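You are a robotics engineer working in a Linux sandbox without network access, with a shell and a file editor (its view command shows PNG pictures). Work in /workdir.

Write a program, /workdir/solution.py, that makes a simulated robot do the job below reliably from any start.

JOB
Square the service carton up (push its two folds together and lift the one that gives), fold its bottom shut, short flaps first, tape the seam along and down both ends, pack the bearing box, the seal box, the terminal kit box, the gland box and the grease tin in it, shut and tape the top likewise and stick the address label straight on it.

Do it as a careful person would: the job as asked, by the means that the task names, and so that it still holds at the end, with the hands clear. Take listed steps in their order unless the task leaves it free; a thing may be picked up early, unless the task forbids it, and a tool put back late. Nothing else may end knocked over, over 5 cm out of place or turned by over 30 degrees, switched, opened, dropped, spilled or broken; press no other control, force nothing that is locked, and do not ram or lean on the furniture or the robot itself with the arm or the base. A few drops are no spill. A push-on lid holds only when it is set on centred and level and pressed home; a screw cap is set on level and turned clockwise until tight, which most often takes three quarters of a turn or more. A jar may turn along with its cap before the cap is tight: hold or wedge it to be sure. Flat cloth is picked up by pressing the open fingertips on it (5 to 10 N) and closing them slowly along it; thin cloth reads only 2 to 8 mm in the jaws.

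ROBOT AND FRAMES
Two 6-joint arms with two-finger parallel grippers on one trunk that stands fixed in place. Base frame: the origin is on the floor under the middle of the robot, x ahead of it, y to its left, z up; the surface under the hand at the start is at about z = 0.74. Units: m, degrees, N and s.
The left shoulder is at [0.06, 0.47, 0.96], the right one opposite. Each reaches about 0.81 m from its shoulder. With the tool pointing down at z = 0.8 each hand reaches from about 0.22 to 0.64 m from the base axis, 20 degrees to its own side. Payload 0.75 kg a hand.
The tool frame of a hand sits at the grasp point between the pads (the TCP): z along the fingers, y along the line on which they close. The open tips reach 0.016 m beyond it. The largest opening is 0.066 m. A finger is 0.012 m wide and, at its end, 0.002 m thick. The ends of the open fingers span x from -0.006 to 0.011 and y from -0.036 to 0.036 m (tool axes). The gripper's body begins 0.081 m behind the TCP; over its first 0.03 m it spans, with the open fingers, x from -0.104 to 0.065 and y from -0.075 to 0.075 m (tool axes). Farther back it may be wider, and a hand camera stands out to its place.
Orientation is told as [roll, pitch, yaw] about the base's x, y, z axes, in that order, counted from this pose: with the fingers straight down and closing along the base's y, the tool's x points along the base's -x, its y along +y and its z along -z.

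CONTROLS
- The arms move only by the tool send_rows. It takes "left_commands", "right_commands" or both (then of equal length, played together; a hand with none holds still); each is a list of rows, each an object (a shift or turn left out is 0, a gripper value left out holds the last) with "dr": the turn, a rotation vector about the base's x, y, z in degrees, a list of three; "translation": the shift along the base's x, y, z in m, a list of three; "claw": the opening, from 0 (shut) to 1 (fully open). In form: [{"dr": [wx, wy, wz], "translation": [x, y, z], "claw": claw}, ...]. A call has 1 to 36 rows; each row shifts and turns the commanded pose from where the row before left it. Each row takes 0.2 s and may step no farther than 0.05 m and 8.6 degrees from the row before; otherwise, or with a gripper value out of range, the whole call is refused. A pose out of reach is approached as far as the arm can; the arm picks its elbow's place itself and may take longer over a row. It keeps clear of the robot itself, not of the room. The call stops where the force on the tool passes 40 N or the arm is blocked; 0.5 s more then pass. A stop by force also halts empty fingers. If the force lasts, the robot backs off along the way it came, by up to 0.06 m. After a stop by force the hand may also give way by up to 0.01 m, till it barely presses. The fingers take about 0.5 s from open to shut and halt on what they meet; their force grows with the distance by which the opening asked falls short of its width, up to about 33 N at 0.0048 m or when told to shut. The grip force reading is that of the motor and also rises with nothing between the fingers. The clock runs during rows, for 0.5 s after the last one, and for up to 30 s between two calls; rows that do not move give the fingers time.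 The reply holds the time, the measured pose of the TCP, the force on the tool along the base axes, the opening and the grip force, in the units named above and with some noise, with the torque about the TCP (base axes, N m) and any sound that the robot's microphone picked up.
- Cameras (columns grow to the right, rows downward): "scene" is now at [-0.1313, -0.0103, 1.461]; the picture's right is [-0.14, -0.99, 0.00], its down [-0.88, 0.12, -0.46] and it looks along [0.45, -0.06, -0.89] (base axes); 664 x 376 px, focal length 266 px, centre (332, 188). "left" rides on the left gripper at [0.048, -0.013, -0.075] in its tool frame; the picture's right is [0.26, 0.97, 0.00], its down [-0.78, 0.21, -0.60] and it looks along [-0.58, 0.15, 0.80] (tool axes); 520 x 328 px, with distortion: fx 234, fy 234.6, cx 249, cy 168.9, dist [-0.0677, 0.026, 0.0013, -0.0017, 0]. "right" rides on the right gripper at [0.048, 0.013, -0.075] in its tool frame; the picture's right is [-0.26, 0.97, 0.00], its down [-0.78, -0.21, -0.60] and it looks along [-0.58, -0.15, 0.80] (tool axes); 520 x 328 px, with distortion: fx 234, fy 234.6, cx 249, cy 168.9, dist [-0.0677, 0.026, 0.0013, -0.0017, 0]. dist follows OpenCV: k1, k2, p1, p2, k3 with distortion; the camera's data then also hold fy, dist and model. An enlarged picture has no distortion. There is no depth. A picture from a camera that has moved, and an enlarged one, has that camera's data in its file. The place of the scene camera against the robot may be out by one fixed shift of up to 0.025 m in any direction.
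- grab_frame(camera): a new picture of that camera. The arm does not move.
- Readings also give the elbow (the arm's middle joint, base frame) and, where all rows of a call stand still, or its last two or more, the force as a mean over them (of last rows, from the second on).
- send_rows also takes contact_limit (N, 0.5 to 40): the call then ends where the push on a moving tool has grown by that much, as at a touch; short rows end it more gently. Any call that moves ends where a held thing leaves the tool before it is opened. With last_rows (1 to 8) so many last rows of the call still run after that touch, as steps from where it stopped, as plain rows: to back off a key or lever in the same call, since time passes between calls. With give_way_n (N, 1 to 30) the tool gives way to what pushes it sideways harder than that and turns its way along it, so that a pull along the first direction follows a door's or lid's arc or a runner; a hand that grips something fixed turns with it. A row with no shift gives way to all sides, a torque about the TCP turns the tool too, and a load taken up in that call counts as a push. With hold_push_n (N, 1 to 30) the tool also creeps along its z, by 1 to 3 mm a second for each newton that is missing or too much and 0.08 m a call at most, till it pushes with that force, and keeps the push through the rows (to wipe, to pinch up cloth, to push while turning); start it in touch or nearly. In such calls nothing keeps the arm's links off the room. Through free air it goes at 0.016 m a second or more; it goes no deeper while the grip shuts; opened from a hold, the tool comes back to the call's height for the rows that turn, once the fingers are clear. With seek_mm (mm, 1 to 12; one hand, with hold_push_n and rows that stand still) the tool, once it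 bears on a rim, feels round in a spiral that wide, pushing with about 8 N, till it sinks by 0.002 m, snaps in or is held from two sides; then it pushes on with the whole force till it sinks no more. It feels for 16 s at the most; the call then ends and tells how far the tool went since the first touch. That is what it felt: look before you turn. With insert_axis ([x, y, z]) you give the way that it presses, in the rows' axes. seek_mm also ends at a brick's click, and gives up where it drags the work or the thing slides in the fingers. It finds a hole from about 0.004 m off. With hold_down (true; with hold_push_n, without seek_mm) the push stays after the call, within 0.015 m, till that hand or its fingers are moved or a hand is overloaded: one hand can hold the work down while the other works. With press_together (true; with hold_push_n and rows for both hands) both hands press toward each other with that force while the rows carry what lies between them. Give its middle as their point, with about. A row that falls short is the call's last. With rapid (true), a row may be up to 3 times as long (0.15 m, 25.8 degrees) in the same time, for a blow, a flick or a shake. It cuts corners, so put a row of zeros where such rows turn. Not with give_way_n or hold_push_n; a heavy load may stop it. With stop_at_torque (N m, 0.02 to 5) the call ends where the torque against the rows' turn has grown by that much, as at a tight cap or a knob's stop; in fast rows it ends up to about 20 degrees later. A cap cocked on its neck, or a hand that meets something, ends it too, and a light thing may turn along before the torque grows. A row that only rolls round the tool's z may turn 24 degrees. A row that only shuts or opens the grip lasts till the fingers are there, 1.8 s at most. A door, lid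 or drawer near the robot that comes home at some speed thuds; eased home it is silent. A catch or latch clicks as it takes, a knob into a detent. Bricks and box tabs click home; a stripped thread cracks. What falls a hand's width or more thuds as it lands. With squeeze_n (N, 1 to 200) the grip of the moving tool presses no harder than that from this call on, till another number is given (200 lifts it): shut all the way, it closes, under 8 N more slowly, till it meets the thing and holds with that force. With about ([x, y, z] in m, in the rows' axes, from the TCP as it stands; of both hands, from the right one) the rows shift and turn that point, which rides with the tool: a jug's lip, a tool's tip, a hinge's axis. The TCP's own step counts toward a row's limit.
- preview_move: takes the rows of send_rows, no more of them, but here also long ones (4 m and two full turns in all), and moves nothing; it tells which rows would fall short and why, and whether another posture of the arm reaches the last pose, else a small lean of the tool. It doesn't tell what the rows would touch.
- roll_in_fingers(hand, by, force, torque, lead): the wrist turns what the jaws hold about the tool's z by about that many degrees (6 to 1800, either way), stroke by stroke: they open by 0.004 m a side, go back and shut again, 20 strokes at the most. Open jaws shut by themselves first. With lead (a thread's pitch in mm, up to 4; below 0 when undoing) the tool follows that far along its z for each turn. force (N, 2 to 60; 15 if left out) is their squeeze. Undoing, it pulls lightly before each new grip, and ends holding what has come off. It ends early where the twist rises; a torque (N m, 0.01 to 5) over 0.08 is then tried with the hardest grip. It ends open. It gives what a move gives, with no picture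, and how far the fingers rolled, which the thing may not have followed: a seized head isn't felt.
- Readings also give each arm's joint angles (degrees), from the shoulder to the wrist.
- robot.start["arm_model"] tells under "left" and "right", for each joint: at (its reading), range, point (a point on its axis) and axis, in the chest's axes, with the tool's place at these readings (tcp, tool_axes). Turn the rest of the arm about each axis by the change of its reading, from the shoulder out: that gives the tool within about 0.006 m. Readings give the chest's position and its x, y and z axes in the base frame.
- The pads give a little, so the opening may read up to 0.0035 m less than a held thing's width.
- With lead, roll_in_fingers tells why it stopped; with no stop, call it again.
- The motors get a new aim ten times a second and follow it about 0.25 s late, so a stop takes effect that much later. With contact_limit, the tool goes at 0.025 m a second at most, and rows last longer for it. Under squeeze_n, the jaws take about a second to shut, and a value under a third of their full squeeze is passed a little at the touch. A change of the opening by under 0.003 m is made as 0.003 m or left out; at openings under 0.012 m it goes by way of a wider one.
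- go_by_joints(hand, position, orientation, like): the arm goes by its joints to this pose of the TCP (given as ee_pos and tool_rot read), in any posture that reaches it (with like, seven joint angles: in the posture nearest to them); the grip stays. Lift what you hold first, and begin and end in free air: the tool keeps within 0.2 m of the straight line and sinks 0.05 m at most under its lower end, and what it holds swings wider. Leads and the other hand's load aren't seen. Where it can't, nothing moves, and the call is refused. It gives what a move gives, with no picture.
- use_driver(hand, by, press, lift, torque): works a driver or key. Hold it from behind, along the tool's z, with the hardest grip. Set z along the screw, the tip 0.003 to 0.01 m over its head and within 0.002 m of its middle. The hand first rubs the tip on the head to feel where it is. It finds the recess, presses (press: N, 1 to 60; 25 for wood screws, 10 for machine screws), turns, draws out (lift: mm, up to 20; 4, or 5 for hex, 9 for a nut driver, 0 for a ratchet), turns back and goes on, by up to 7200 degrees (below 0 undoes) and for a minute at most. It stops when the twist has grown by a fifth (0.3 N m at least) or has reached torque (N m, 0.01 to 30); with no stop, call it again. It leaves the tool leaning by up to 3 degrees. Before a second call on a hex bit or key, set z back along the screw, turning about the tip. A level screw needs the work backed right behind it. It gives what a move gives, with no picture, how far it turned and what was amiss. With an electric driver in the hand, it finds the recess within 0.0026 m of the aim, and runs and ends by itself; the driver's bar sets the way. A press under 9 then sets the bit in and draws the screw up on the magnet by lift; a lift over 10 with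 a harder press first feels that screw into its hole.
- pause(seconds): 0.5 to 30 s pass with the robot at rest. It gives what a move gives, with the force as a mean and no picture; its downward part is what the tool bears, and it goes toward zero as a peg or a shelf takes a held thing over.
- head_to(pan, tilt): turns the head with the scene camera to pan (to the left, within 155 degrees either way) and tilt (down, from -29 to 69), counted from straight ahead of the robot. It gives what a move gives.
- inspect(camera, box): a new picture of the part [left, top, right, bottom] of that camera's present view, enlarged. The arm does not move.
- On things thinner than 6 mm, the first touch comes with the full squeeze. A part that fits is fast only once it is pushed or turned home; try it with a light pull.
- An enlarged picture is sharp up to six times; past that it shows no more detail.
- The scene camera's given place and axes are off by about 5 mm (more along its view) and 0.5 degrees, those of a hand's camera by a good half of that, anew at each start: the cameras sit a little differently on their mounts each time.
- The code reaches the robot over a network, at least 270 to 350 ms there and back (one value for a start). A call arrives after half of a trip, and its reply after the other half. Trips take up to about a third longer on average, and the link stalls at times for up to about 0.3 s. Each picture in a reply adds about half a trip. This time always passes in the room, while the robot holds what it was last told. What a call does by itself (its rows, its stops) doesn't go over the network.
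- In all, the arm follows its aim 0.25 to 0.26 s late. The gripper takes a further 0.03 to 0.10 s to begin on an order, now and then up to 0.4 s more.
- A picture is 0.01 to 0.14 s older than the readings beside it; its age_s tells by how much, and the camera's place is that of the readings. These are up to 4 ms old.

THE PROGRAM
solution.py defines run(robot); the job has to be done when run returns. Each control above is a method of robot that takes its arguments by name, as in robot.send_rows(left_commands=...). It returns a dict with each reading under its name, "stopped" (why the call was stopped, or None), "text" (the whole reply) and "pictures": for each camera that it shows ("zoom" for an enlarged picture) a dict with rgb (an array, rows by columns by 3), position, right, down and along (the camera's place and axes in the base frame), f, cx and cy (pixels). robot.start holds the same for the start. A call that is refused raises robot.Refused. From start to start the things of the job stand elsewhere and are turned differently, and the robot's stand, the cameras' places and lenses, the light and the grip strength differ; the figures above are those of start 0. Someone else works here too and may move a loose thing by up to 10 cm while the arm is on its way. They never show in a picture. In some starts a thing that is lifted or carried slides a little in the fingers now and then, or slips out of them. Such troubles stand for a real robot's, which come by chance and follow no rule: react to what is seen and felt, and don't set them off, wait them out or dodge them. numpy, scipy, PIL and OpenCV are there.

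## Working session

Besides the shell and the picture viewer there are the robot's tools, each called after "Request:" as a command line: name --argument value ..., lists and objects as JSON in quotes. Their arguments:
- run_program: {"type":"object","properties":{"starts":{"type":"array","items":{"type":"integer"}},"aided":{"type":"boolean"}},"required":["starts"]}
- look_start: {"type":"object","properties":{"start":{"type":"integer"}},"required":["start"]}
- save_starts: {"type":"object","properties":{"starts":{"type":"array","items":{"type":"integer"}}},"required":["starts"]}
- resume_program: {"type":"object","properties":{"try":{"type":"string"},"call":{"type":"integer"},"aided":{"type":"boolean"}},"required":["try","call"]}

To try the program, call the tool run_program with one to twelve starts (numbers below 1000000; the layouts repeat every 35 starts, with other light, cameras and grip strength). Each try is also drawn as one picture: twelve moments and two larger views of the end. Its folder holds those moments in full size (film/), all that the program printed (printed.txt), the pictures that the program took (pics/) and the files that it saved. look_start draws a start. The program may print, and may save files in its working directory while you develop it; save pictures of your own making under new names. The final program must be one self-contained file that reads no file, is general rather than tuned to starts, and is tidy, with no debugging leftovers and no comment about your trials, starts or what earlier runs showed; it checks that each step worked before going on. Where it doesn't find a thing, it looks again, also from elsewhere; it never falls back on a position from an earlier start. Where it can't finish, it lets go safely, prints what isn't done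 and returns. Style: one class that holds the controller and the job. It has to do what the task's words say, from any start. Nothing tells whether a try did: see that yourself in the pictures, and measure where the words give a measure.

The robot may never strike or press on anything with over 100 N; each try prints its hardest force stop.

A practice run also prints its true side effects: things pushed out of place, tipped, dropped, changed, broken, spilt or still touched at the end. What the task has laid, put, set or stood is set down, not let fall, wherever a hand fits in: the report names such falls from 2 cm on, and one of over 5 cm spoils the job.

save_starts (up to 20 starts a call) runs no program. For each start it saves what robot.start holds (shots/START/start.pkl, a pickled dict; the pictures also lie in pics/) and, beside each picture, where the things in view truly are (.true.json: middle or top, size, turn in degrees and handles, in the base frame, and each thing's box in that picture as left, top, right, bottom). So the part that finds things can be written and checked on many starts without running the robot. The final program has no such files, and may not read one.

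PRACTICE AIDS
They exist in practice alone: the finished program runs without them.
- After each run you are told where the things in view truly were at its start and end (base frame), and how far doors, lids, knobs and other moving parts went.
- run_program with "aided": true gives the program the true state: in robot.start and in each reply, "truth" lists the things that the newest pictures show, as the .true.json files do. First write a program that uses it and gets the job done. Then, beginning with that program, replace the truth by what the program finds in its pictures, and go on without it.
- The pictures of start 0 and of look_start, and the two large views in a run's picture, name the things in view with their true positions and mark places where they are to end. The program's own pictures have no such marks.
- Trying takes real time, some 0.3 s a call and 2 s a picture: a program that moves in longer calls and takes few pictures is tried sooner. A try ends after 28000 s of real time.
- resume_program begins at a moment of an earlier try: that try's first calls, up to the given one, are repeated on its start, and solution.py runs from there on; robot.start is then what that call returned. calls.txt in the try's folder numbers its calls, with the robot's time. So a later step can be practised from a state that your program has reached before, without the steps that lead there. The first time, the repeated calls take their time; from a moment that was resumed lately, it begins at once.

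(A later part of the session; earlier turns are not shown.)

View /workdir/dev/v.png

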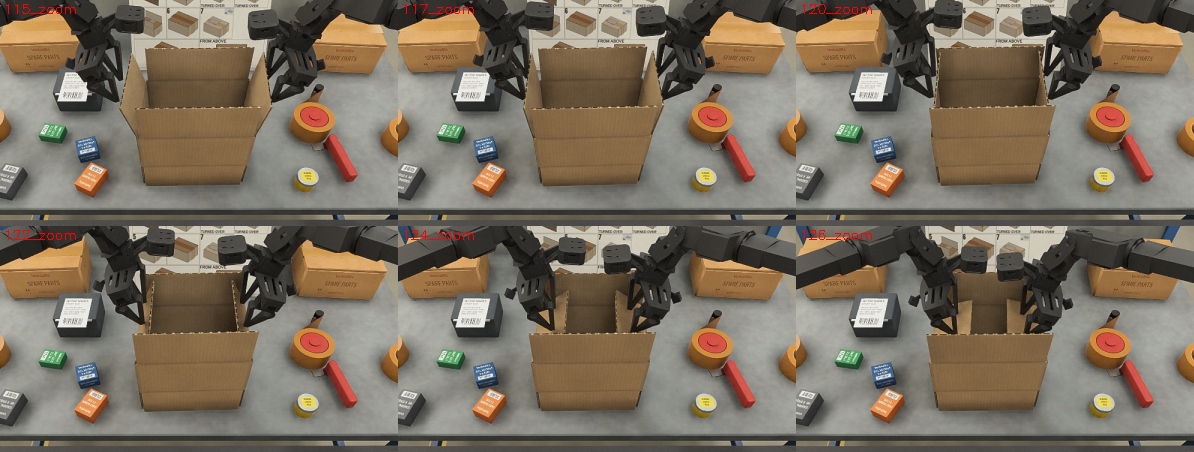

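```bash
cd /workdir; ls dev; ls runs | tail -5
```

```text
__pycache__
cam.py
e1.py
e10.py
e10b.py
e11.py
e12.py
e13.py
e14.py
e2.py
e3.py
e4.py
e5.py
e6.py
e7.py
e8.py
e9.py
fit2.py
fitk.py
harness.py
last.sh
lib.py
m0.png
m1.png
mk.py
mont.py
rig.py
v.png
036_start21
037_start21
038_start21
039_start21
040_start21
```

```bash
cd /workdir/dev; cat lib.py; echo ------; cat rig.py; echo ------; cat mk.py; echo -----; cat harness.py; cat last.sh
```

```text
import numpy as np, json, sys
from scipy.spatial.transform import Rotation as Rot
np.set_printoptions(precision=4,suppress=True,linewidth=200)
A=lambda *a: np.array(a[0] if len(a)==1 else a,float)
DOWN=np.diag([-1.,1,-1]); H=('left','right')
def unit(v): v=np.asarray(v,float); return v/np.linalg.norm(v)
def rot(rpy): return Rot.from_euler('xyz',rpy,degrees=True).as_matrix()@DOWN
def rpy(R): return Rot.from_matrix(R@DOWN).as_euler('xyz',degrees=True)
def turn(axis,deg): return Rot.from_rotvec(unit(axis)*np.radians(deg)).as_matrix()
def rz(d): return turn([0,0,1],d)
def rv(R): return Rot.from_matrix(R).as_rotvec(degrees=True)
def frame(z,y=None,x=None):
    z=unit(z)
    if y is not None: x=unit(np.cross(y,z))
    else: x=unit(np.asarray(x)-z*(z@np.asarray(x)))
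    return np.stack([x,np.cross(z,x),z],1)
def aim(yaw,lean,roll=0):
    "fingers lean from straight down toward the heading yaw; roll about the fingers"
    return rz(yaw)@turn([0,1,0],-lean)@DOWN@rz(roll)
LO=A(-175,-104,2,-175,-105,-175); HI=A(175,70,178,175,126,175)
def fk(h,q,links=False):
    s=1 if h=='right' else -1
    R=rz(s*q[0]); p0=A(.06,-.47*s,.96)
    R=R@turn([0,1,0],q[1]); p1=p0+R@A(.06,0,.3)
    R=R@turn([0,1,0],q[2]); p2=p1+R@A(0,0,.3)
    R=R@rz(s*q[3])@turn([0,1,0],q[4])@rz(s*q[5]); p3=p2+R@A(0,0,.1998)
    return (p0,p1,p2,p3,R) if links else (p3,R)
def ik(h,p,R,flip=False):
    s=1 if h=='right' else -1
    w=p-R[:,2]*.1998-A(.06,-.47*s,.96); a=np.hypot(.06,.3); off=np.degrees(np.arctan2(.06,.3))
    r=np.hypot(w[0],w[1]); d=np.linalg.norm(w); c=(d*d-a*a-.09)/(2*a*.3)
    if abs(c)>1: return None
    e=np.arccos(c); q1=np.degrees(np.arctan2(w[1],w[0]))
    q2=np.degrees(np.arctan2(r,w[2])-np.arctan2(.3*np.sin(e),a+.3*np.cos(e)))-off; q3=np.degrees(e)+off
    M=(rz(q1)@turn([0,1,0],q2+q3)).T@R
    q4,q5,q6=Rot.from_matrix(M).as_euler('ZYZ',degrees=True)
    if flip: q4,q5,q6=(q4+360)%360-180,-q5,(q6+360)%360-180
    return A(s*q1,q2,q3,s*q4,q5,s*q6)
class Rig:
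    def __init__(s,robot):
        s.r=robot; s.last=robot.start; s.truth={}
        s.cmd={h:s.pose(h) for h in H}; s.f=open('dbg.txt','w') if robot._r else sys.stdout; s.note(robot.start)
    def log(s,*a):
        if s.r._r: print(f'[{s.r.n}]',*a,file=s.f,flush=True)
    def note(s,r):
        if 'left_ee_pos' in r: s.last=r
        for t in r.get('truth',[]) or []: s.truth[t['name'].replace('service carton','c').strip()]=t
        return r
    def pose(s,h): return A(s.last[h+'_ee_pos']),rot(s.last[h+'_tool_rot'])
    def q(s,h): return A(s.last[h+'_joint angles'])[[0,1,3,4,5,6]]
    def go(s,left=None,right=None,v=0.15,w=35,rest=1,claw=None,quiet=False,**kw):
        "left/right: a pose or a list of poses (same count)"
        W={h:([x] if isinstance(x,tuple) else list(x)) for h,x in (('left',left),('right',right)) if x is not None}
        cur={h:s.cmd[h] for h in W}; rows={h:[] for h in W}; poses={h:[] for h in W}
        for k in range(max(map(len,W.values()))):
            T={h:W[h][min(k,len(W[h])-1)] for h in W}
            T={h:(A(T[h][0]),cur[h][1] if T[h][1] is None else T[h][1]) for h in W}
            D={h:(T[h][0]-cur[h][0],rv(T[h][1]@cur[h][1].T)) for h in W}
            n=max(1,int(np.ceil(max(max(np.linalg.norm(d)/v,np.linalg.norm(a)/w) for d,a in D.values())/.2-1e-6)))
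            for h in W:
                for i in range(n):
                    rows[h].append({'translation':[float(x) for x in D[h][0]/n],'dr':[float(x) for x in D[h][1]/n]})
                    poses[h].append((cur[h][0]+D[h][0]*(i+1)/n,Rot.from_rotvec(D[h][1]*(i+1)/n,degrees=True).as_matrix()@cur[h][1]))
                cur[h]=T[h]
        for h in W:
            rows[h]+=[{} for _ in range(rest)]; poses[h]+=[cur[h]]*rest
            c=claw.get(h) if isinstance(claw,dict) else claw
            if c is not None: rows[h][0]['claw']=float(c)
        N=len(rows[h])
        for i in range(0,N,36):
            r=s.note(s.r.send_rows(**{h+'_commands':rows[h][i:i+36] for h in W},**kw))
            for h in W: s.cmd[h]=poses[h][min(i+36,N)-1]
            if r['stopped']:
                s.log('STOPPED',r['stopped'][:90])
                for h in W: s.cmd[h]=s.pose(h)
                break
        if not quiet:
            for h in W:
                p,R=s.pose(h)
                s.log(h[0],'cmd',cur[h][0],'err',((p-cur[h][0])*1e3).round(1),rv(R@cur[h][1].T).round(1),'F',r[h+'_ft_force'],'q',s.q(h).round().astype(int),'op',r[h+'_opening'])
        extra=[l for l in r['text'].split('\n') if not l.startswith(('stopped','stops so far','t:','left_','right_','chest','head','left joints','right joints'))]
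        if extra: s.log(extra)
        return r
    def grip(s,h,claw,**kw):
        r=s.note(s.r.send_rows(**{h+'_commands':[{'claw':float(claw)},{}]},**kw)); s.log('grip',h,claw,r[h+'_opening'],r[h+'_gripper_force'],r['stopped']); return r
    def jgo(s,h,p,R,flip=False):
        q=ik(h,A(p),R,flip); kw={}
        if q is not None: kw['like']=[float(x) for x in np.insert(q,2,0)]
        r=s.note(s.r.go_by_joints(hand=h,position=[float(x) for x in p],orientation=[float(x) for x in rpy(R)],**kw)); s.cmd[h]=(A(p),R)
        pp,RR=s.pose(h); s.log('jgo',h,A(p),'err',((pp-A(p))*1e3).round(1),rv(RR@R.T).round(1),s.q(h).round(),r['stopped']); return r
    def pic(s,cam='scene',box=None):
        r=s.note(s.r.inspect(camera=cam,box=[int(b) for b in box]) if box is not None else s.r.grab_frame(camera=cam)); return next(iter(r['pictures'].values()))
    def state(s):
        o=[]
        for n,t in s.truth.items():
            if n=='c': o.append(f"c {(A(t['centre'])*1e3).round().astype(int)} {t['yaw']:.0f} {t['tilt']}")
            elif n.startswith('c ') and 'now' in t: o.append(''.join(w[0] for w in n.split()[1:3])+f" {t['now']:.0f}")
        s.log(' '.join(sorted(x for x in o if not x.startswith('bw'))))

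Z=A(0,0,1)
def tip(p,R): return (A(p)-R[:,2]*.016,R)
def cframe(g):
    t=g.truth['c inside']; Y=t['yaw']; u=rz(Y)@A(1,0,0); w=rz(Y)@A(0,1,0)
    c=A(t['top'])+w*.0445; c[2]=.74
    return c,Y,u,w
def touch(g,h,d=-Z,step=.004,most=.04,keep=.002):
    "step along d until the tool stops following"
    p=g.pose(h)[0]; stalls=0
    for i in range(int(most/step)):
        g.go(**{h:(g.cmd[h][0]+d*step,None)},v=.03,quiet=True); n=g.pose(h)[0]; m=(n-p)@d; p=n
        if m<step*.35:
            g.log('touch',h,p,'err',((p-g.cmd[h][0])*1e3).round(1),g.last[h+'_ft_force'],i); return p
def at(p,R,off): return (A(p)-R@A(off),R)
def jac(h,q):
    p,R=fk(h,q); J=np.zeros((6,6))
    for i in range(6):
        d=np.array(q,float); d[i]+=1e-3; p2,R2=fk(h,d); J[:3,i]=(p2-p)/np.radians(1e-3); J[3:,i]=rv(R2@R.T)/1e-3
    return J
def servo(g,left=None,right=None,n=3,tol=.0007,free=None,v=.05,gain=.8):
    "correct the command until the reading is at the pose; free: direction not corrected"
    T={h:x for h,x in (('left',left),('right',right)) if x is not None}
    for i in range(n):
        C={}; worst=0
        for h,(p,R) in T.items():
            pp,RR=g.pose(h); e=p-pp; a=rv(R@RR.T)
            if free is not None: e=e-free*(e@free)
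            worst=max(worst,np.linalg.norm(e)); C[h]=(g.cmd[h][0]+gain*e,Rot.from_rotvec(gain*a,degrees=True).as_matrix()@g.cmd[h][1])
        if worst<tol: break
        g.go(**C,v=v,quiet=True)
def show(g,*hs):
    for h in hs or H:
        p,R=g.pose(h); g.log(h[0],p,rpy(R).round(1),'err',((p-g.cmd[h][0])*1e3).round(1),rv(R@g.cmd[h][1].T).round(1),'F',g.last[h+'_ft_force'],'q',g.q(h).round().astype(int),g.last[h+'_opening'])
KJ=A(78,180,180,50,50,20); SAG=A(0,.55,.35,0,0,0)
def lead(h,p,R,F=(0,0,0),M=(0,0,0)):
    "command that holds the pose while the hand exerts F, M"
    q=ik(h,A(p),R); return fk(h,q-SAG+np.degrees(jac(h,q).T@np.r_[F,M]/KJ))
def tstate(g,n):
    t=g.truth[n]; g.log(n,t['centre'],t.get('size'),'yaw',t['yaw'],'tilt',t['tilt'],t.get('foot_top_z'),t.get('handles',''),{k:v for k,v in t.items() if k not in('name','centre','size','yaw','tilt','foot_top_z','handles')})
def zoom(g,P,half=60,cam='scene'):
    from cam import proj
    if not hasattr(g,'p0'): g.p0=g.pic()
    c=proj(g.p0,A(P)); c=np.clip(c,[half*1.76,half],[664-half*1.76,376-half]); return g.pic(cam,[c[0]-half*1.76,c[1]-half,c[0]+half*1.76,c[1]+half])
------
from lib import *
from cam import *
KJ=A(78,180,180,50,50,20)
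def jac(h,q):
    s=1 if h=='right' else -1
    p0,p1,p2,p3,R=fk(h,q,True); R1=rz(s*q[0]); y=R1[:,1]; f=unit(p2-p1); w=R@rz(-s*q[5])[:,1]
    ax=[s*Z,y,y,s*f,w,s*R[:,2]]; pt=[p0,p0,p1,p2,p2,p2]
    return np.array([np.r_[np.cross(a,p3-p),a] for a,p in zip(ax,pt)]).T
def slerp(a,b,t): return (a[0]+(b[0]-a[0])*t, Rot.from_rotvec(rv(b[1]@a[1].T)*t,degrees=True).as_matrix()@a[1])
class Short(Exception): pass
class Rig2(Rig):
    strict=True
    def __init__(s,robot):
        Rig.__init__(s,robot)
        s.aim=dict(s.cmd); s.way={h:np.zeros(6) for h in H}; s.push={h:np.zeros(6) for h in H}; s.trim={h:np.zeros(6) for h in H}
        s.flip={h:False for h in H}; s.load={h:np.zeros(3) for h in H}; s.wt={h:0. for h in H}
    def joints(s,h,P,near=None):
        q=ik(h,P[0],P[1],s.flip[h])
        if q is None or (q<LO).any() or (q>HI).any(): raise Short(f'{h} {P[0]} {rpy(P[1]).round()} {q}')
        return q
    def lead(s,h,P,q,way,push):
        J=jac(h,q); l=J[2]
        sag=A(0,-.15-2.2*l[1],.45,-2.6*l[3],-1.2*l[4],0); fr=A(.15,.1+1.15*abs(l[1]),.32,.18,.22,.1)
        W=push+np.r_[Z*s.wt[h],np.cross(P[1]@s.load[h],Z*s.wt[h])]
        return fk(h,q-sag+fr*way+np.degrees(J.T@W/KJ)+s.trim[h])
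    def mv(s,left=None,right=None,v=.15,w=35,rest=1,claw=None,push=None,quiet=True,fric=1.,rows=1,**kw):
        W={h:([x] if isinstance(x,tuple) else list(x)) for h,x in (('left',left),('right',right)) if x is not None}
        for h in (push or {}): W.setdefault(h,[s.aim[h]])
        path={h:[s.aim[h]] for h in W}
        for k in range(max(map(len,W.values()))):
            T={h:W[h][min(k,len(W[h])-1)] for h in W}; cur={h:path[h][-1] for h in W}
            T={h:(cur[h][0] if T[h][0] is None else A(T[h][0]),cur[h][1] if T[h][1] is None else T[h][1]) for h in W}
            n=max(rows,int(np.ceil(max(max(np.linalg.norm(T[h][0]-cur[h][0])/v,np.linalg.norm(rv(T[h][1]@cur[h][1].T))/w) for h in W)/.2-1e-6)))
            for h in W: path[h]+=[slerp(cur[h],T[h],(i+1)/n) for i in range(n)]
        plan={}
        for h in W:
            f0=s.push[h]; f1=f0 if h not in (push or {}) else np.r_[push[h],np.zeros(6)][:6]
            q0=s.joints(h,path[h][0]) ; way=s.way[h]; N=len(path[h])-1; out=[]; last=s.cmd[h]
            for i,P in enumerate(path[h][1:]):
                q=s.joints(h,P); way=np.clip(way+(q-q0)/.04,-1,1); q0=q; f=f0+(f1-f0)*(i+1)/N
                out.append((P,s.lead(h,P,q,way*fric,f),way,f))
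            plan[h]=out
        seq={h:[] for h in W}; cur={h:s.cmd[h] for h in W}
        for i in range(N):
            m=max(1,int(np.ceil(max(max(np.linalg.norm(plan[h][i][1][0]-cur[h][0])/.049,np.linalg.norm(rv(plan[h][i][1][1]@cur[h][1].T))/8.5) for h in W))))
            for h in W:
                a=cur[h]
                for j in range(m):
                    b=slerp(a,plan[h][i][1],(j+1)/m)
                    seq[h].append(({'translation':(b[0]-cur[h][0]).tolist(),'dr':rv(b[1]@cur[h][1].T).tolist()},plan[h][i],b)); cur[h]=b
        for h in W:
            seq[h]+=[({},)+seq[h][-1][1:] for _ in range(rest)]
            c=claw.get(h) if isinstance(claw,dict) else claw
            if c is not None: seq[h][0][0]['claw']=float(c)
        N=len(seq[h])
        for i in range(0,N,36):
            r=s.note(s.r.send_rows(**{h+'_commands':[x[0] for x in seq[h][i:i+36]] for h in W},**kw))
            for h in W: _,(s.aim[h],_,s.way[h],s.push[h]),s.cmd[h]=seq[h][min(i+36,N)-1]
            extra=[l for l in r['text'].split('\n') if not l.startswith(('stopped','stops so far','t:','left_','right_','chest','head','left joints','right joints'))]
            if extra: s.log(extra)
            if r['stopped'] or 'out of reach' in r['text']:
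                s.log('STOPPED',(r['stopped'] or '')[:120])
                for h in W: s.cmd[h]=s.aim[h]=s.pose(h); s.push[h]=np.zeros(6); s.trim[h]=np.zeros(6)
                if s.strict: raise Short('stopped')
                break
        if not quiet: s.show(*W)
        return r
    def by(s,left=None,right=None,**kw):
        return s.mv(**{h:(s.aim[h][0]+A(d),None) for h,d in (('left',left),('right',right)) if d is not None},**kw)
    def err(s,h):
        p,R=s.pose(h); return np.r_[p-s.aim[h][0],rv(R@s.aim[h][1].T)]
    def felt(s,h):
        "force the hand exerts, from the joints' deflection"
        q=ik(h,*s.pose(h),s.flip[h]); qa=ik(h,*s.aim[h],s.flip[h]); J=jac(h,q)
        tau=np.radians(qa-q)*KJ+J.T@s.push[h]; wgt=1/A(.25,.8,.7,.2,.2,.1)
        return np.linalg.lstsq(J[:3].T*wgt[:,None],tau*wgt,rcond=None)[0]
    def show(s,*hs):
        I=lambda v:' '.join(str(int(round(x))) for x in v)
        s.log(*[f"{h[0].upper()} {I(s.pose(h)[0]*1e3)} e {I(s.err(h)[:3]*1e3)} f {I(s.felt(h))} op {s.last[h+'_opening']*1e3:.1f} |" for h in hs or H])
    def settle(s,*hs,n=2,tol=.001,free=None):
        for i in range(n):
            todo=[]
            for h in hs:
                e=s.err(h)[:3]
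                if free is not None: e-=free*(free@e)
                if np.linalg.norm(e)>tol:
                    d=np.degrees(np.linalg.solve(jac(h,s.joints(h,s.aim[h]))[:3,:3],-np.clip(e,-.008,.008)))
                    big=np.abs(d)>.04; s.way[h]=s.way[h].copy(); flip=big&(s.way[h][:3]*d<0)
                    s.trim[h][:3]+=d*big*np.where(flip,.5,1); s.way[h][:3][big]=np.sign(d[big]); todo.append(h)
            if not todo: return
            s.mv(**{h:s.aim[h] for h in todo})
    def jgo(s,h,p,R,flip=False):
        s.flip[h]=flip; P=(A(p),R); s.trim[h]=np.zeros(6); s.push[h]=np.zeros(6); s.way[h]=np.zeros(6)
        q=s.joints(h,P); c=s.lead(h,P,q,s.way[h],s.push[h])
        r=s.note(s.r.go_by_joints(hand=h,position=c[0].tolist(),orientation=rpy(c[1]).tolist(),like=np.insert(q,2,0).tolist()))
        s.aim[h]=P; s.cmd[h]=c
        if r['stopped']: s.log('JGO STOPPED',r['stopped'])
        return r
    def park(s):
        s.jgo('left',A(.25,.5,1.08),DOWN); s.jgo('right',A(.25,-.5,1.08),DOWN); s.r.head_to(pan=0,tilt=55); s.p0=s.pic()
    def down(s,*hs,d=-Z,step=.005,most=.04,lag=.0035):
        "step along d until the tool lags; the aim ends where it touched"
        hs=list(hs); out={}
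        for i in range(int(most/step)):
            s.by(**{h:d*step for h in hs},v=.03)
            for h in list(hs):
                e=s.err(h)[:3]
                if -e@d>lag:
                    s.log('touch',h,s.pose(h)[0],(e*1e3).round(1),i); out[h]=(s.aim[h][0]+d*(e@d),s.aim[h][1]); hs.remove(h)
            if not hs: break
        s.mv(**out,fric=0); return out
CAM={'left':(A(.048,-.013,-.075),np.stack([unit([.26,.97,0]),unit([-.78,.21,-.6]),unit([-.58,.15,.8])],1)),'right':(A(.048,.013,-.075),np.stack([unit([-.26,.97,0]),unit([-.78,-.21,-.6]),unit([-.58,-.15,.8])],1))}
def lookat(g,h,target,eye,up=12,roll=0,go=True):
    "hand camera at eye, with the target above the fingers in the picture"
    d=unit(A(target)-A(eye)); yaw=np.degrees(np.arctan2(d[1],d[0])); lean=np.degrees(np.arccos(-d[2]))
    R=aim(yaw,lean,0)@rz(roll)@turn([0,1,0],36-up); P=(A(eye)-R@CAM[h][0],R)
    if go: g.mv(**{h:[(g.aim[h][0]+Z*.05,None),P]},claw=1)
    return P
------
"""mk.py exp.py [try]: writes solution.py for an experiment; with a try, finds the call to resume from."""
import sys,os,io,contextlib
sys.path.insert(0,'/workdir/dev'); import harness
src=open(sys.argv[1]).read(); rep=None; upto=0
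if len(sys.argv)>2:
    rep=os.path.basename(harness.rundir(sys.argv[2])); g={'__name__':'x'}; exec(compile(src,sys.argv[1],'exec'),g)
    R=harness.Rec(None,rep,10**9)
    try: g['main'](R); upto=R.n
    except harness.Mismatch as m: upto=m.args[0]; print(m.args)
    except g['Short'] as e: upto=R.n; print('Short',e)
    if len(sys.argv)>3: upto=min(upto,int(sys.argv[3]))
    print('resume',rep,upto)
open('/workdir/solution.py','w').write("import sys; sys.path.insert(0,'/workdir/dev'); import harness\n"+src+f"\n\ndef run(robot):\n    try: main(harness.Rec(robot,{rep!r},{upto}))\n    except Short as e: print('ABORT',e)\n")
-----
"""Development only: records every call, and replays the first calls of an earlier try."""
import pickle, os, sys, numpy as np, cv2, json
class Mismatch(BaseException): pass
def pack(r):
    if not isinstance(r,dict): return r
    r=dict(r); P={}
    for c,p in r.get('pictures',{}).items():
        p=dict(p); p['rgb']=cv2.imencode('.png',np.ascontiguousarray(p['rgb']),[cv2.IMWRITE_PNG_COMPRESSION,1])[1].tobytes(); P[c]=p
    r['pictures']=P; return r
def unpack(r):
    if not isinstance(r,dict): return r
    r=dict(r); P={}
    for c,p in r.get('pictures',{}).items():
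        p=dict(p); p['rgb']=cv2.imdecode(np.frombuffer(p['rgb'],'u1'),1); P[c]=p
    r['pictures']=P; return r
def rundir(name):
    name=str(name)
    if os.path.isdir(name): return name
    import glob
    g=glob.glob('/workdir/runs/%s*'%(name.zfill(3)+'_' if name.isdigit() else name)); return sorted(g)[0]
def load(name):
    out=[]
    with open(rundir(name)+'/log.pkl','rb') as f:
        while True:
            try: out.append(pickle.load(f))
            except EOFError: return out
def same(a,b):
    if isinstance(a,dict): return isinstance(b,dict) and a.keys()==b.keys() and all(same(a[k],b[k]) for k in a)
    if isinstance(a,(list,tuple,np.ndarray)): return isinstance(b,(list,tuple,np.ndarray)) and len(a)==len(b) and all(same(x,y) for x,y in zip(a,b))
    if isinstance(a,(float,np.floating)): return abs(a-b)<2e-5
    return a==b
class OffRefused(Exception): pass
class Rec:
    def __init__(s,robot,replay=None,upto=0,strict=True):
        s._r=robot; s.n=0; s._log=load(replay) if replay else None; s._upto=upto if replay else 0; s._strict=strict
        s.Refused=robot.Refused if robot else OffRefused
        s._f=open('log.pkl','wb') if robot else None
        first=s._log[0] if replay else ('start',{},pack(robot.start))
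        s.start=unpack(first[2]); s._w(first)
    def _w(s,e):
        if s._f: pickle.dump(e,s._f); s._f.flush()
    def __getattr__(s,name):
        def call(**kw):
            s.n+=1
            if s.n<=s._upto:
                if s.n>=len(s._log): raise Mismatch(s.n-1,'end of log')
                e=s._log[s.n]
                if e[0]!=name or (s._strict and not same(e[1],kw)): raise Mismatch(s.n-1,name,e[0])
                s._w(e)
                if isinstance(e[2],str): raise s.Refused(e[2])
                return unpack(e[2])
            try: r=getattr(s._r,name)(**kw)
            except s._r.Refused as x:
                s._w((name,kw,str(x))); raise
            s._w((name,kw,pack(r))); return r
        return call
#!/bin/bash
# last.sh [npics] [cols] [scale] [tail lines]: montage of the newest try's last pictures, and its log
d=$(ls -d /workdir/runs/*/ | sort -V | tail -1); echo $d
tail -n ${4:-40} $d/dbg.txt | cut -c1-230
[ "${1:-6}" != 0 ] && python3 /workdir/dev/mont.py /workdir/dev/v.png ${2:-3} ${3:-0.8} $(ls $d/pics/*.png | sort -V | tail -${1:-6})
true
```

```bash
cd /workdir/dev; cat e10.py; echo ------; cat e12.py; echo ------; cat e14.py; echo -----; cat e7.py; echo ----; cat e13.py
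```

```text
from rig import *
def square(g,over=125):
    c,Y,u,w=cframe(g); P=lambda a,b,z:c+a*u+b*w+z*Z
    RL=aim(Y,30,0); RR=aim(Y+180,20,90); op=.04
    low=A(0,-np.sign(RR[2,1])*op/2,.016); T=tip
    g.mv(left=T(P(-.133,0,.12),RL),right=at(P(.304,0,.12),RR,low),claw={'left':.3,'right':op/.066})
    g.mv(left=T(P(-.133,0,.010),RL),right=at(P(.304,0,.008),RR,low),v=.08)
    t0=g.down(*H); g.mv(push={'left':-Z*5})
    fold=lambda t:.17*(u*np.cos(np.radians(t))+Z*np.sin(np.radians(t)))
    def look(): g.show('right'); zoom(g,P(.05,0,.05),70); g.state()
    def step(t,f,shift=0,lean=30,lift=0,ld=8,dz=0,down=0,left=True):
        d=-unit(u*.24+fold(t)); kw={}
        if left: kw=dict(left=T(l0+u*shift+Z*lift,aim(Y,lean,0)))
        g.mv(right=(p0+fold(t)-fold(2)+u*shift-Z*dz,None),push={'left':(u*f*(-d@u)-Z*ld)*left,'right':d*f-Z*down},rows=4,v=.05,**kw)
    for hover in (.009,.0105,.0075):
        g.mv(right=(t0['right'][0]+Z*hover,RR)); g.settle('right')
        for k in range(12):
            g.by(right=-u*.004,v=.03); g.settle('right',n=1,free=u)
            if g.err('right')[:3]@u>.006: break
        g.log('hover',g.pose('right')[0][2]-t0['right'][0][2])
        for h in H: g.aim[h]=g.pose(h)
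        p0=g.aim['right'][0]; l0=g.aim['left'][0]+RL[:,2]*.016
        g.mv(push={'left':u*16-Z*8,'right':-u*16},rows=4,fric=0)
        span=lambda:np.linalg.norm(g.pose('right')[0]-g.pose('left')[0]); s0=span()
        step(6,18); step(13,15); g.log('span',span()-s0); step(20,11); g.log('span',span()-s0); look()
        if g.truth['c left wall']['now']>10: break
        step(2,8); g.mv(push={'left':-Z*5,'right':Z*0}); g.mv(right=(t0['right'][0]+Z*.02,RR))
    else: return
    step(30,7); step(42,5); step(55,4,lean=32); look()
    step(60,4,lean=34,lift=.005,ld=0); step(68,3,.035,40,.007,0); step(77,3,.07,47,.009,0); step(86,3,.10,52,.010,0); look()
    step(88,2,.10,52,.010,0,dz=.002,down=7)
    ld=lambda o:A(0,-low[1]/op*o,.016)
    q=g.aim['right'][0]+RR@ld(op); R2=aim(Y+180,6,90)
    g.mv(right=at(q+u*.004,R2,ld(.066)),claw={'right':1},push={'right':-u*2-Z*8},rows=3); look()
    g.mv(left=[T(l0+u*.07+Z*.03,aim(Y,50,0)),T(l0-u*.06+Z*.1,aim(Y,50,0))],push={'left':Z*0})
    p0=g.aim['right'][0]-fold(90)
    for t,f,dn in ((100,1.5,7),(110,1,5),(120,0,4),(130,0,4),(137,0,5)): g.mv(right=(p0+fold(t),None),push={'right':-u*f-Z*dn},rows=3,v=.05)
    look()
    g.mv(right=[(p0+fold(t),None) for t in (127,117,107,97)],push={'right':Z*0},v=.06); g.by(right=u*.02+Z*.03); g.by(right=u*.06+Z*.04); look()
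def main(robot):
    g=Rig2(robot); g.park(); g.state(); square(g)
------
from rig import *
from e10 import square
SG={'left':-1,'right':1}
def look(g,P,half=70,hs=H): g.show(*hs); zoom(g,P,half); g.state()
def cs(d): return np.cos(np.radians(d)),np.sin(np.radians(d))
def flaphand(h,c,M,th,beta,lean=62,depth=.027,up=.04):
    u,w,z=M.T; s=SG[h]; ct,st=cs(th); e=u*ct+z*st; m=u*st-z*ct; cb,sb=cs(beta); f=-w*cb+s*m*sb; cl,sl=cs(lean)
    return tip(c+s*.122*u-.047*w+f*(.086-depth)+e*up,frame(-f*sl-e*cl,x=-e))
def standup(g,xt=.40,yt=-.05,beta=30):
    t=g.truth['c']; M=rz(t['yaw']); u,w,_=M.T; th=g.truth['c right wall']['now']
    c=A(t['centre'])+Z*.087+u*.085*cs(th)[0]
    G={h:flaphand(h,c,M,th,0) for h in H}; back=lambda P,d,z=0:(P[0]-P[1][:,2]*d+Z*z,P[1])
    g.mv(left=(g.aim['left'][0]+Z*.12,None))
    g.mv(**{h:[(A(.3,-SG[h]*.25,1.03),aim(SG[h]*20,35,0)),back(G[h],.07,.0)] for h in H},claw=.8); g.settle(*H)
    g.mv(**G,v=.06); g.settle(*H); look(g,c)
    g.mv(**G,claw=0,rest=4); look(g,c)
    T=A(xt,yt,0)-c*A(1,1,0)
    def pose(h,f,up):
        cf,sf=cs(f); return flaphand(h,c+Z*(.089*cf+.137*sf-.089+up)+T*min(1,f/35),rz((-90-t['yaw'])*f/90)@turn(-u,f)@M,90,beta*np.clip((f-30)/45,0,1))
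    for h in H: g.wt[h]=.6
    g.mv(**{h:pose(h,0,.04) for h in H},v=.08); look(g,c)
    g.mv(**{h:[pose(h,f,.03) for f in (15,30,45)] for h in H},w=30); look(g,c)
    g.mv(**{h:[pose(h,f,u_) for f,u_ in ((60,.03),(75,.025),(90,.02))] for h in H},w=30); look(g,c)
    for h in H: g.wt[h]=0
    g.mv(**{h:pose(h,90,-.003) for h in H},v=.04); look(g,c)
def main(robot):
    g=Rig2(robot); g.park(); g.state(); square(g); standup(g)
------
from rig import *
from e12 import *
def stand(g):
    "centre of the rim (inner), long axis u (to the right), w"
    t=g.truth['c inside']; M=rz(t['yaw']); return A(t['top'][0],t['top'][1],.924),M
def short(g):
    g.down(*H,step=.004,lag=.003); g.mv(left=g.aim['left'],right=g.aim['right'],claw=.5,rest=3)
    g.mv(**{h:(g.aim[h][0]-g.aim[h][1][:,2]*.05,None) for h in H}); look(g,A(.4,-.05,.9),90)
    c,M=stand(g); u,w,_=M.T; Y=g.truth['c inside']['yaw']; g.log(c,Y)
    R={'left':aim(Y,20,0),'right':aim(Y+180,20,0)}
    def P(h,a,r=.055,off=.008):
        s=SG[h]; ca,sa=cs(a); return tip(c+s*.12*u+r*(-s*sa*u+ca*Z)+off*(s*ca*u+sa*Z),R[h])
    g.mv(**{h:[(P(h,-45)[0]+Z*.08,R[h]),P(h,-45,.06)] for h in H},claw=1); g.settle(*H); look(g,c,90)
    for a in (-20,0,20,40,65,90):
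        g.mv(**{h:P(h,a,.06) for h in H},v=.04); look(g,c,90)
def main(robot):
    g=Rig2(robot); g.park(); g.state(); square(g); standup(g); short(g)
-----
from rig import *
X=A(1,0,0); Yv=A(0,1,0)
GRIP=A(-.043,-.017,-.001); Q=A(.15,-.058,-.029); ROLLER=A(.142,-.051,0)
def gunR(yaw,pitch,roll): return rz(yaw)@turn(Yv,pitch)@turn(X,roll)
def hand(G,pt,at): return (A(at)+G@(GRIP-pt),G@DOWN)
def pickgun(g):
    t=g.truth['red tape gun']; y=t['yaw']; G=rz(y); c=A(t['centre']); p,R=hand(G,0*X,c)
    g.mv(right=(p+Z*.08,R),claw=.75); g.mv(right=(p+Z*.035,R)); g.settle('right'); g.mv(right=(p,R),v=.05); g.settle('right'); g.grip('right',0); g.show('right')
    q=c+G@Q
    for s0,s1 in ((0,.4),(.4,.8)):
        g.wt['right']=2
        g.mv(right=[hand(gunR(y-20*s,45*s,90*s),Q,q) for s in np.linspace(s0,s1,6)[1:]],w=25); g.show('right'); zoom(g,q,50); tstate(g,'red tape gun')
    g.wt['right']=4; g.load['right']=A(-.06,.02,0)
    g.mv(right=hand(gunR(y-20,45,90),Q,q+Z*.06),w=25); g.show('right'); zoom(g,q,50); tstate(g,'red tape gun'); g.log('want',g.pose('right')[0]-g.pose('right')[1]@DOWN@GRIP)
def main(robot):
    g=Rig2(robot); g.park(); g.state(); c,Y,u,w=cframe(g)
    pickgun(g); g.pic('right')
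    G=gunR(0,45,90); a=A(.53,-.13,.766); t=-X
    g.mv(left=tip(A(.44,.1,.85),aim(-60,25,0)),right=hand(G,ROLLER,a+Z*.06),claw={'left':0})
    g.mv(left=tip(A(.44,.1,.742),aim(-60,25,0)),right=hand(G,ROLLER,a+Z*.015),v=.05); g.show(); tstate(g,'red tape gun')
    for k in range(4):
        g.by(right=-Z*.008,v=.03); g.show('right')
    zoom(g,a,40); g.pic('right'); tstate(g,'red tape gun')
    for k in range(3):
        g.by(right=t*.04,v=.04); g.show('right')
    zoom(g,a+t*.06,40); g.pic('right'); tstate(g,'red tape gun')
    g.by(right=Z*.04,v=.04); g.show('right'); zoom(g,a+t*.06,40); g.pic('right'); tstate(g,'red tape gun')
    lookat(g,'left',A(.47,-.13,.78),A(.45,.02,.86)); g.pic('left')
    g.by(right=Z*.04,v=.04); g.show('right'); g.pic('left')
    g.mv(right=hand(gunR(0,80,90),ROLLER,a+t*.12+Z*.06),w=20); g.show('right'); g.pic('left')
----
from rig import *
from e7 import *
def main(robot):
    g=Rig2(robot); g.park(); c,Y,u,w=cframe(g)
    pickgun(g); t=-X
    g.mv(left=[tip(A(.44,.135,.85),aim(-90,25,0)),tip(A(.44,.135,.755),aim(-90,25,0))],claw={'left':0}); g.down('left'); g.mv(push={'left':-Z*12})
    for pitch,a in ((45,A(.47,.05,.763)),(85,A(.47,.05,.763)),(20,A(.47,.05,.763)),(105,A(.47,.05,.763)),(60,A(.38,-.08,.766))):
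        G=gunR(0,pitch,90)
        g.mv(right=hand(G,ROLLER,a+Z*.06)); g.mv(right=hand(G,ROLLER,a+Z*.012),v=.05); g.down('right'); g.mv(push={'right':-Z*10},rows=3,rest=5); g.show('right'); tstate(g,'red tape gun')
        g.by(right=t*.05,v=.03); g.show('right'); g.mv(push={'right':Z*0}); g.by(right=Z*.04,v=.04); g.show('right'); zoom(g,a,30); tstate(g,'red tape gun')
```

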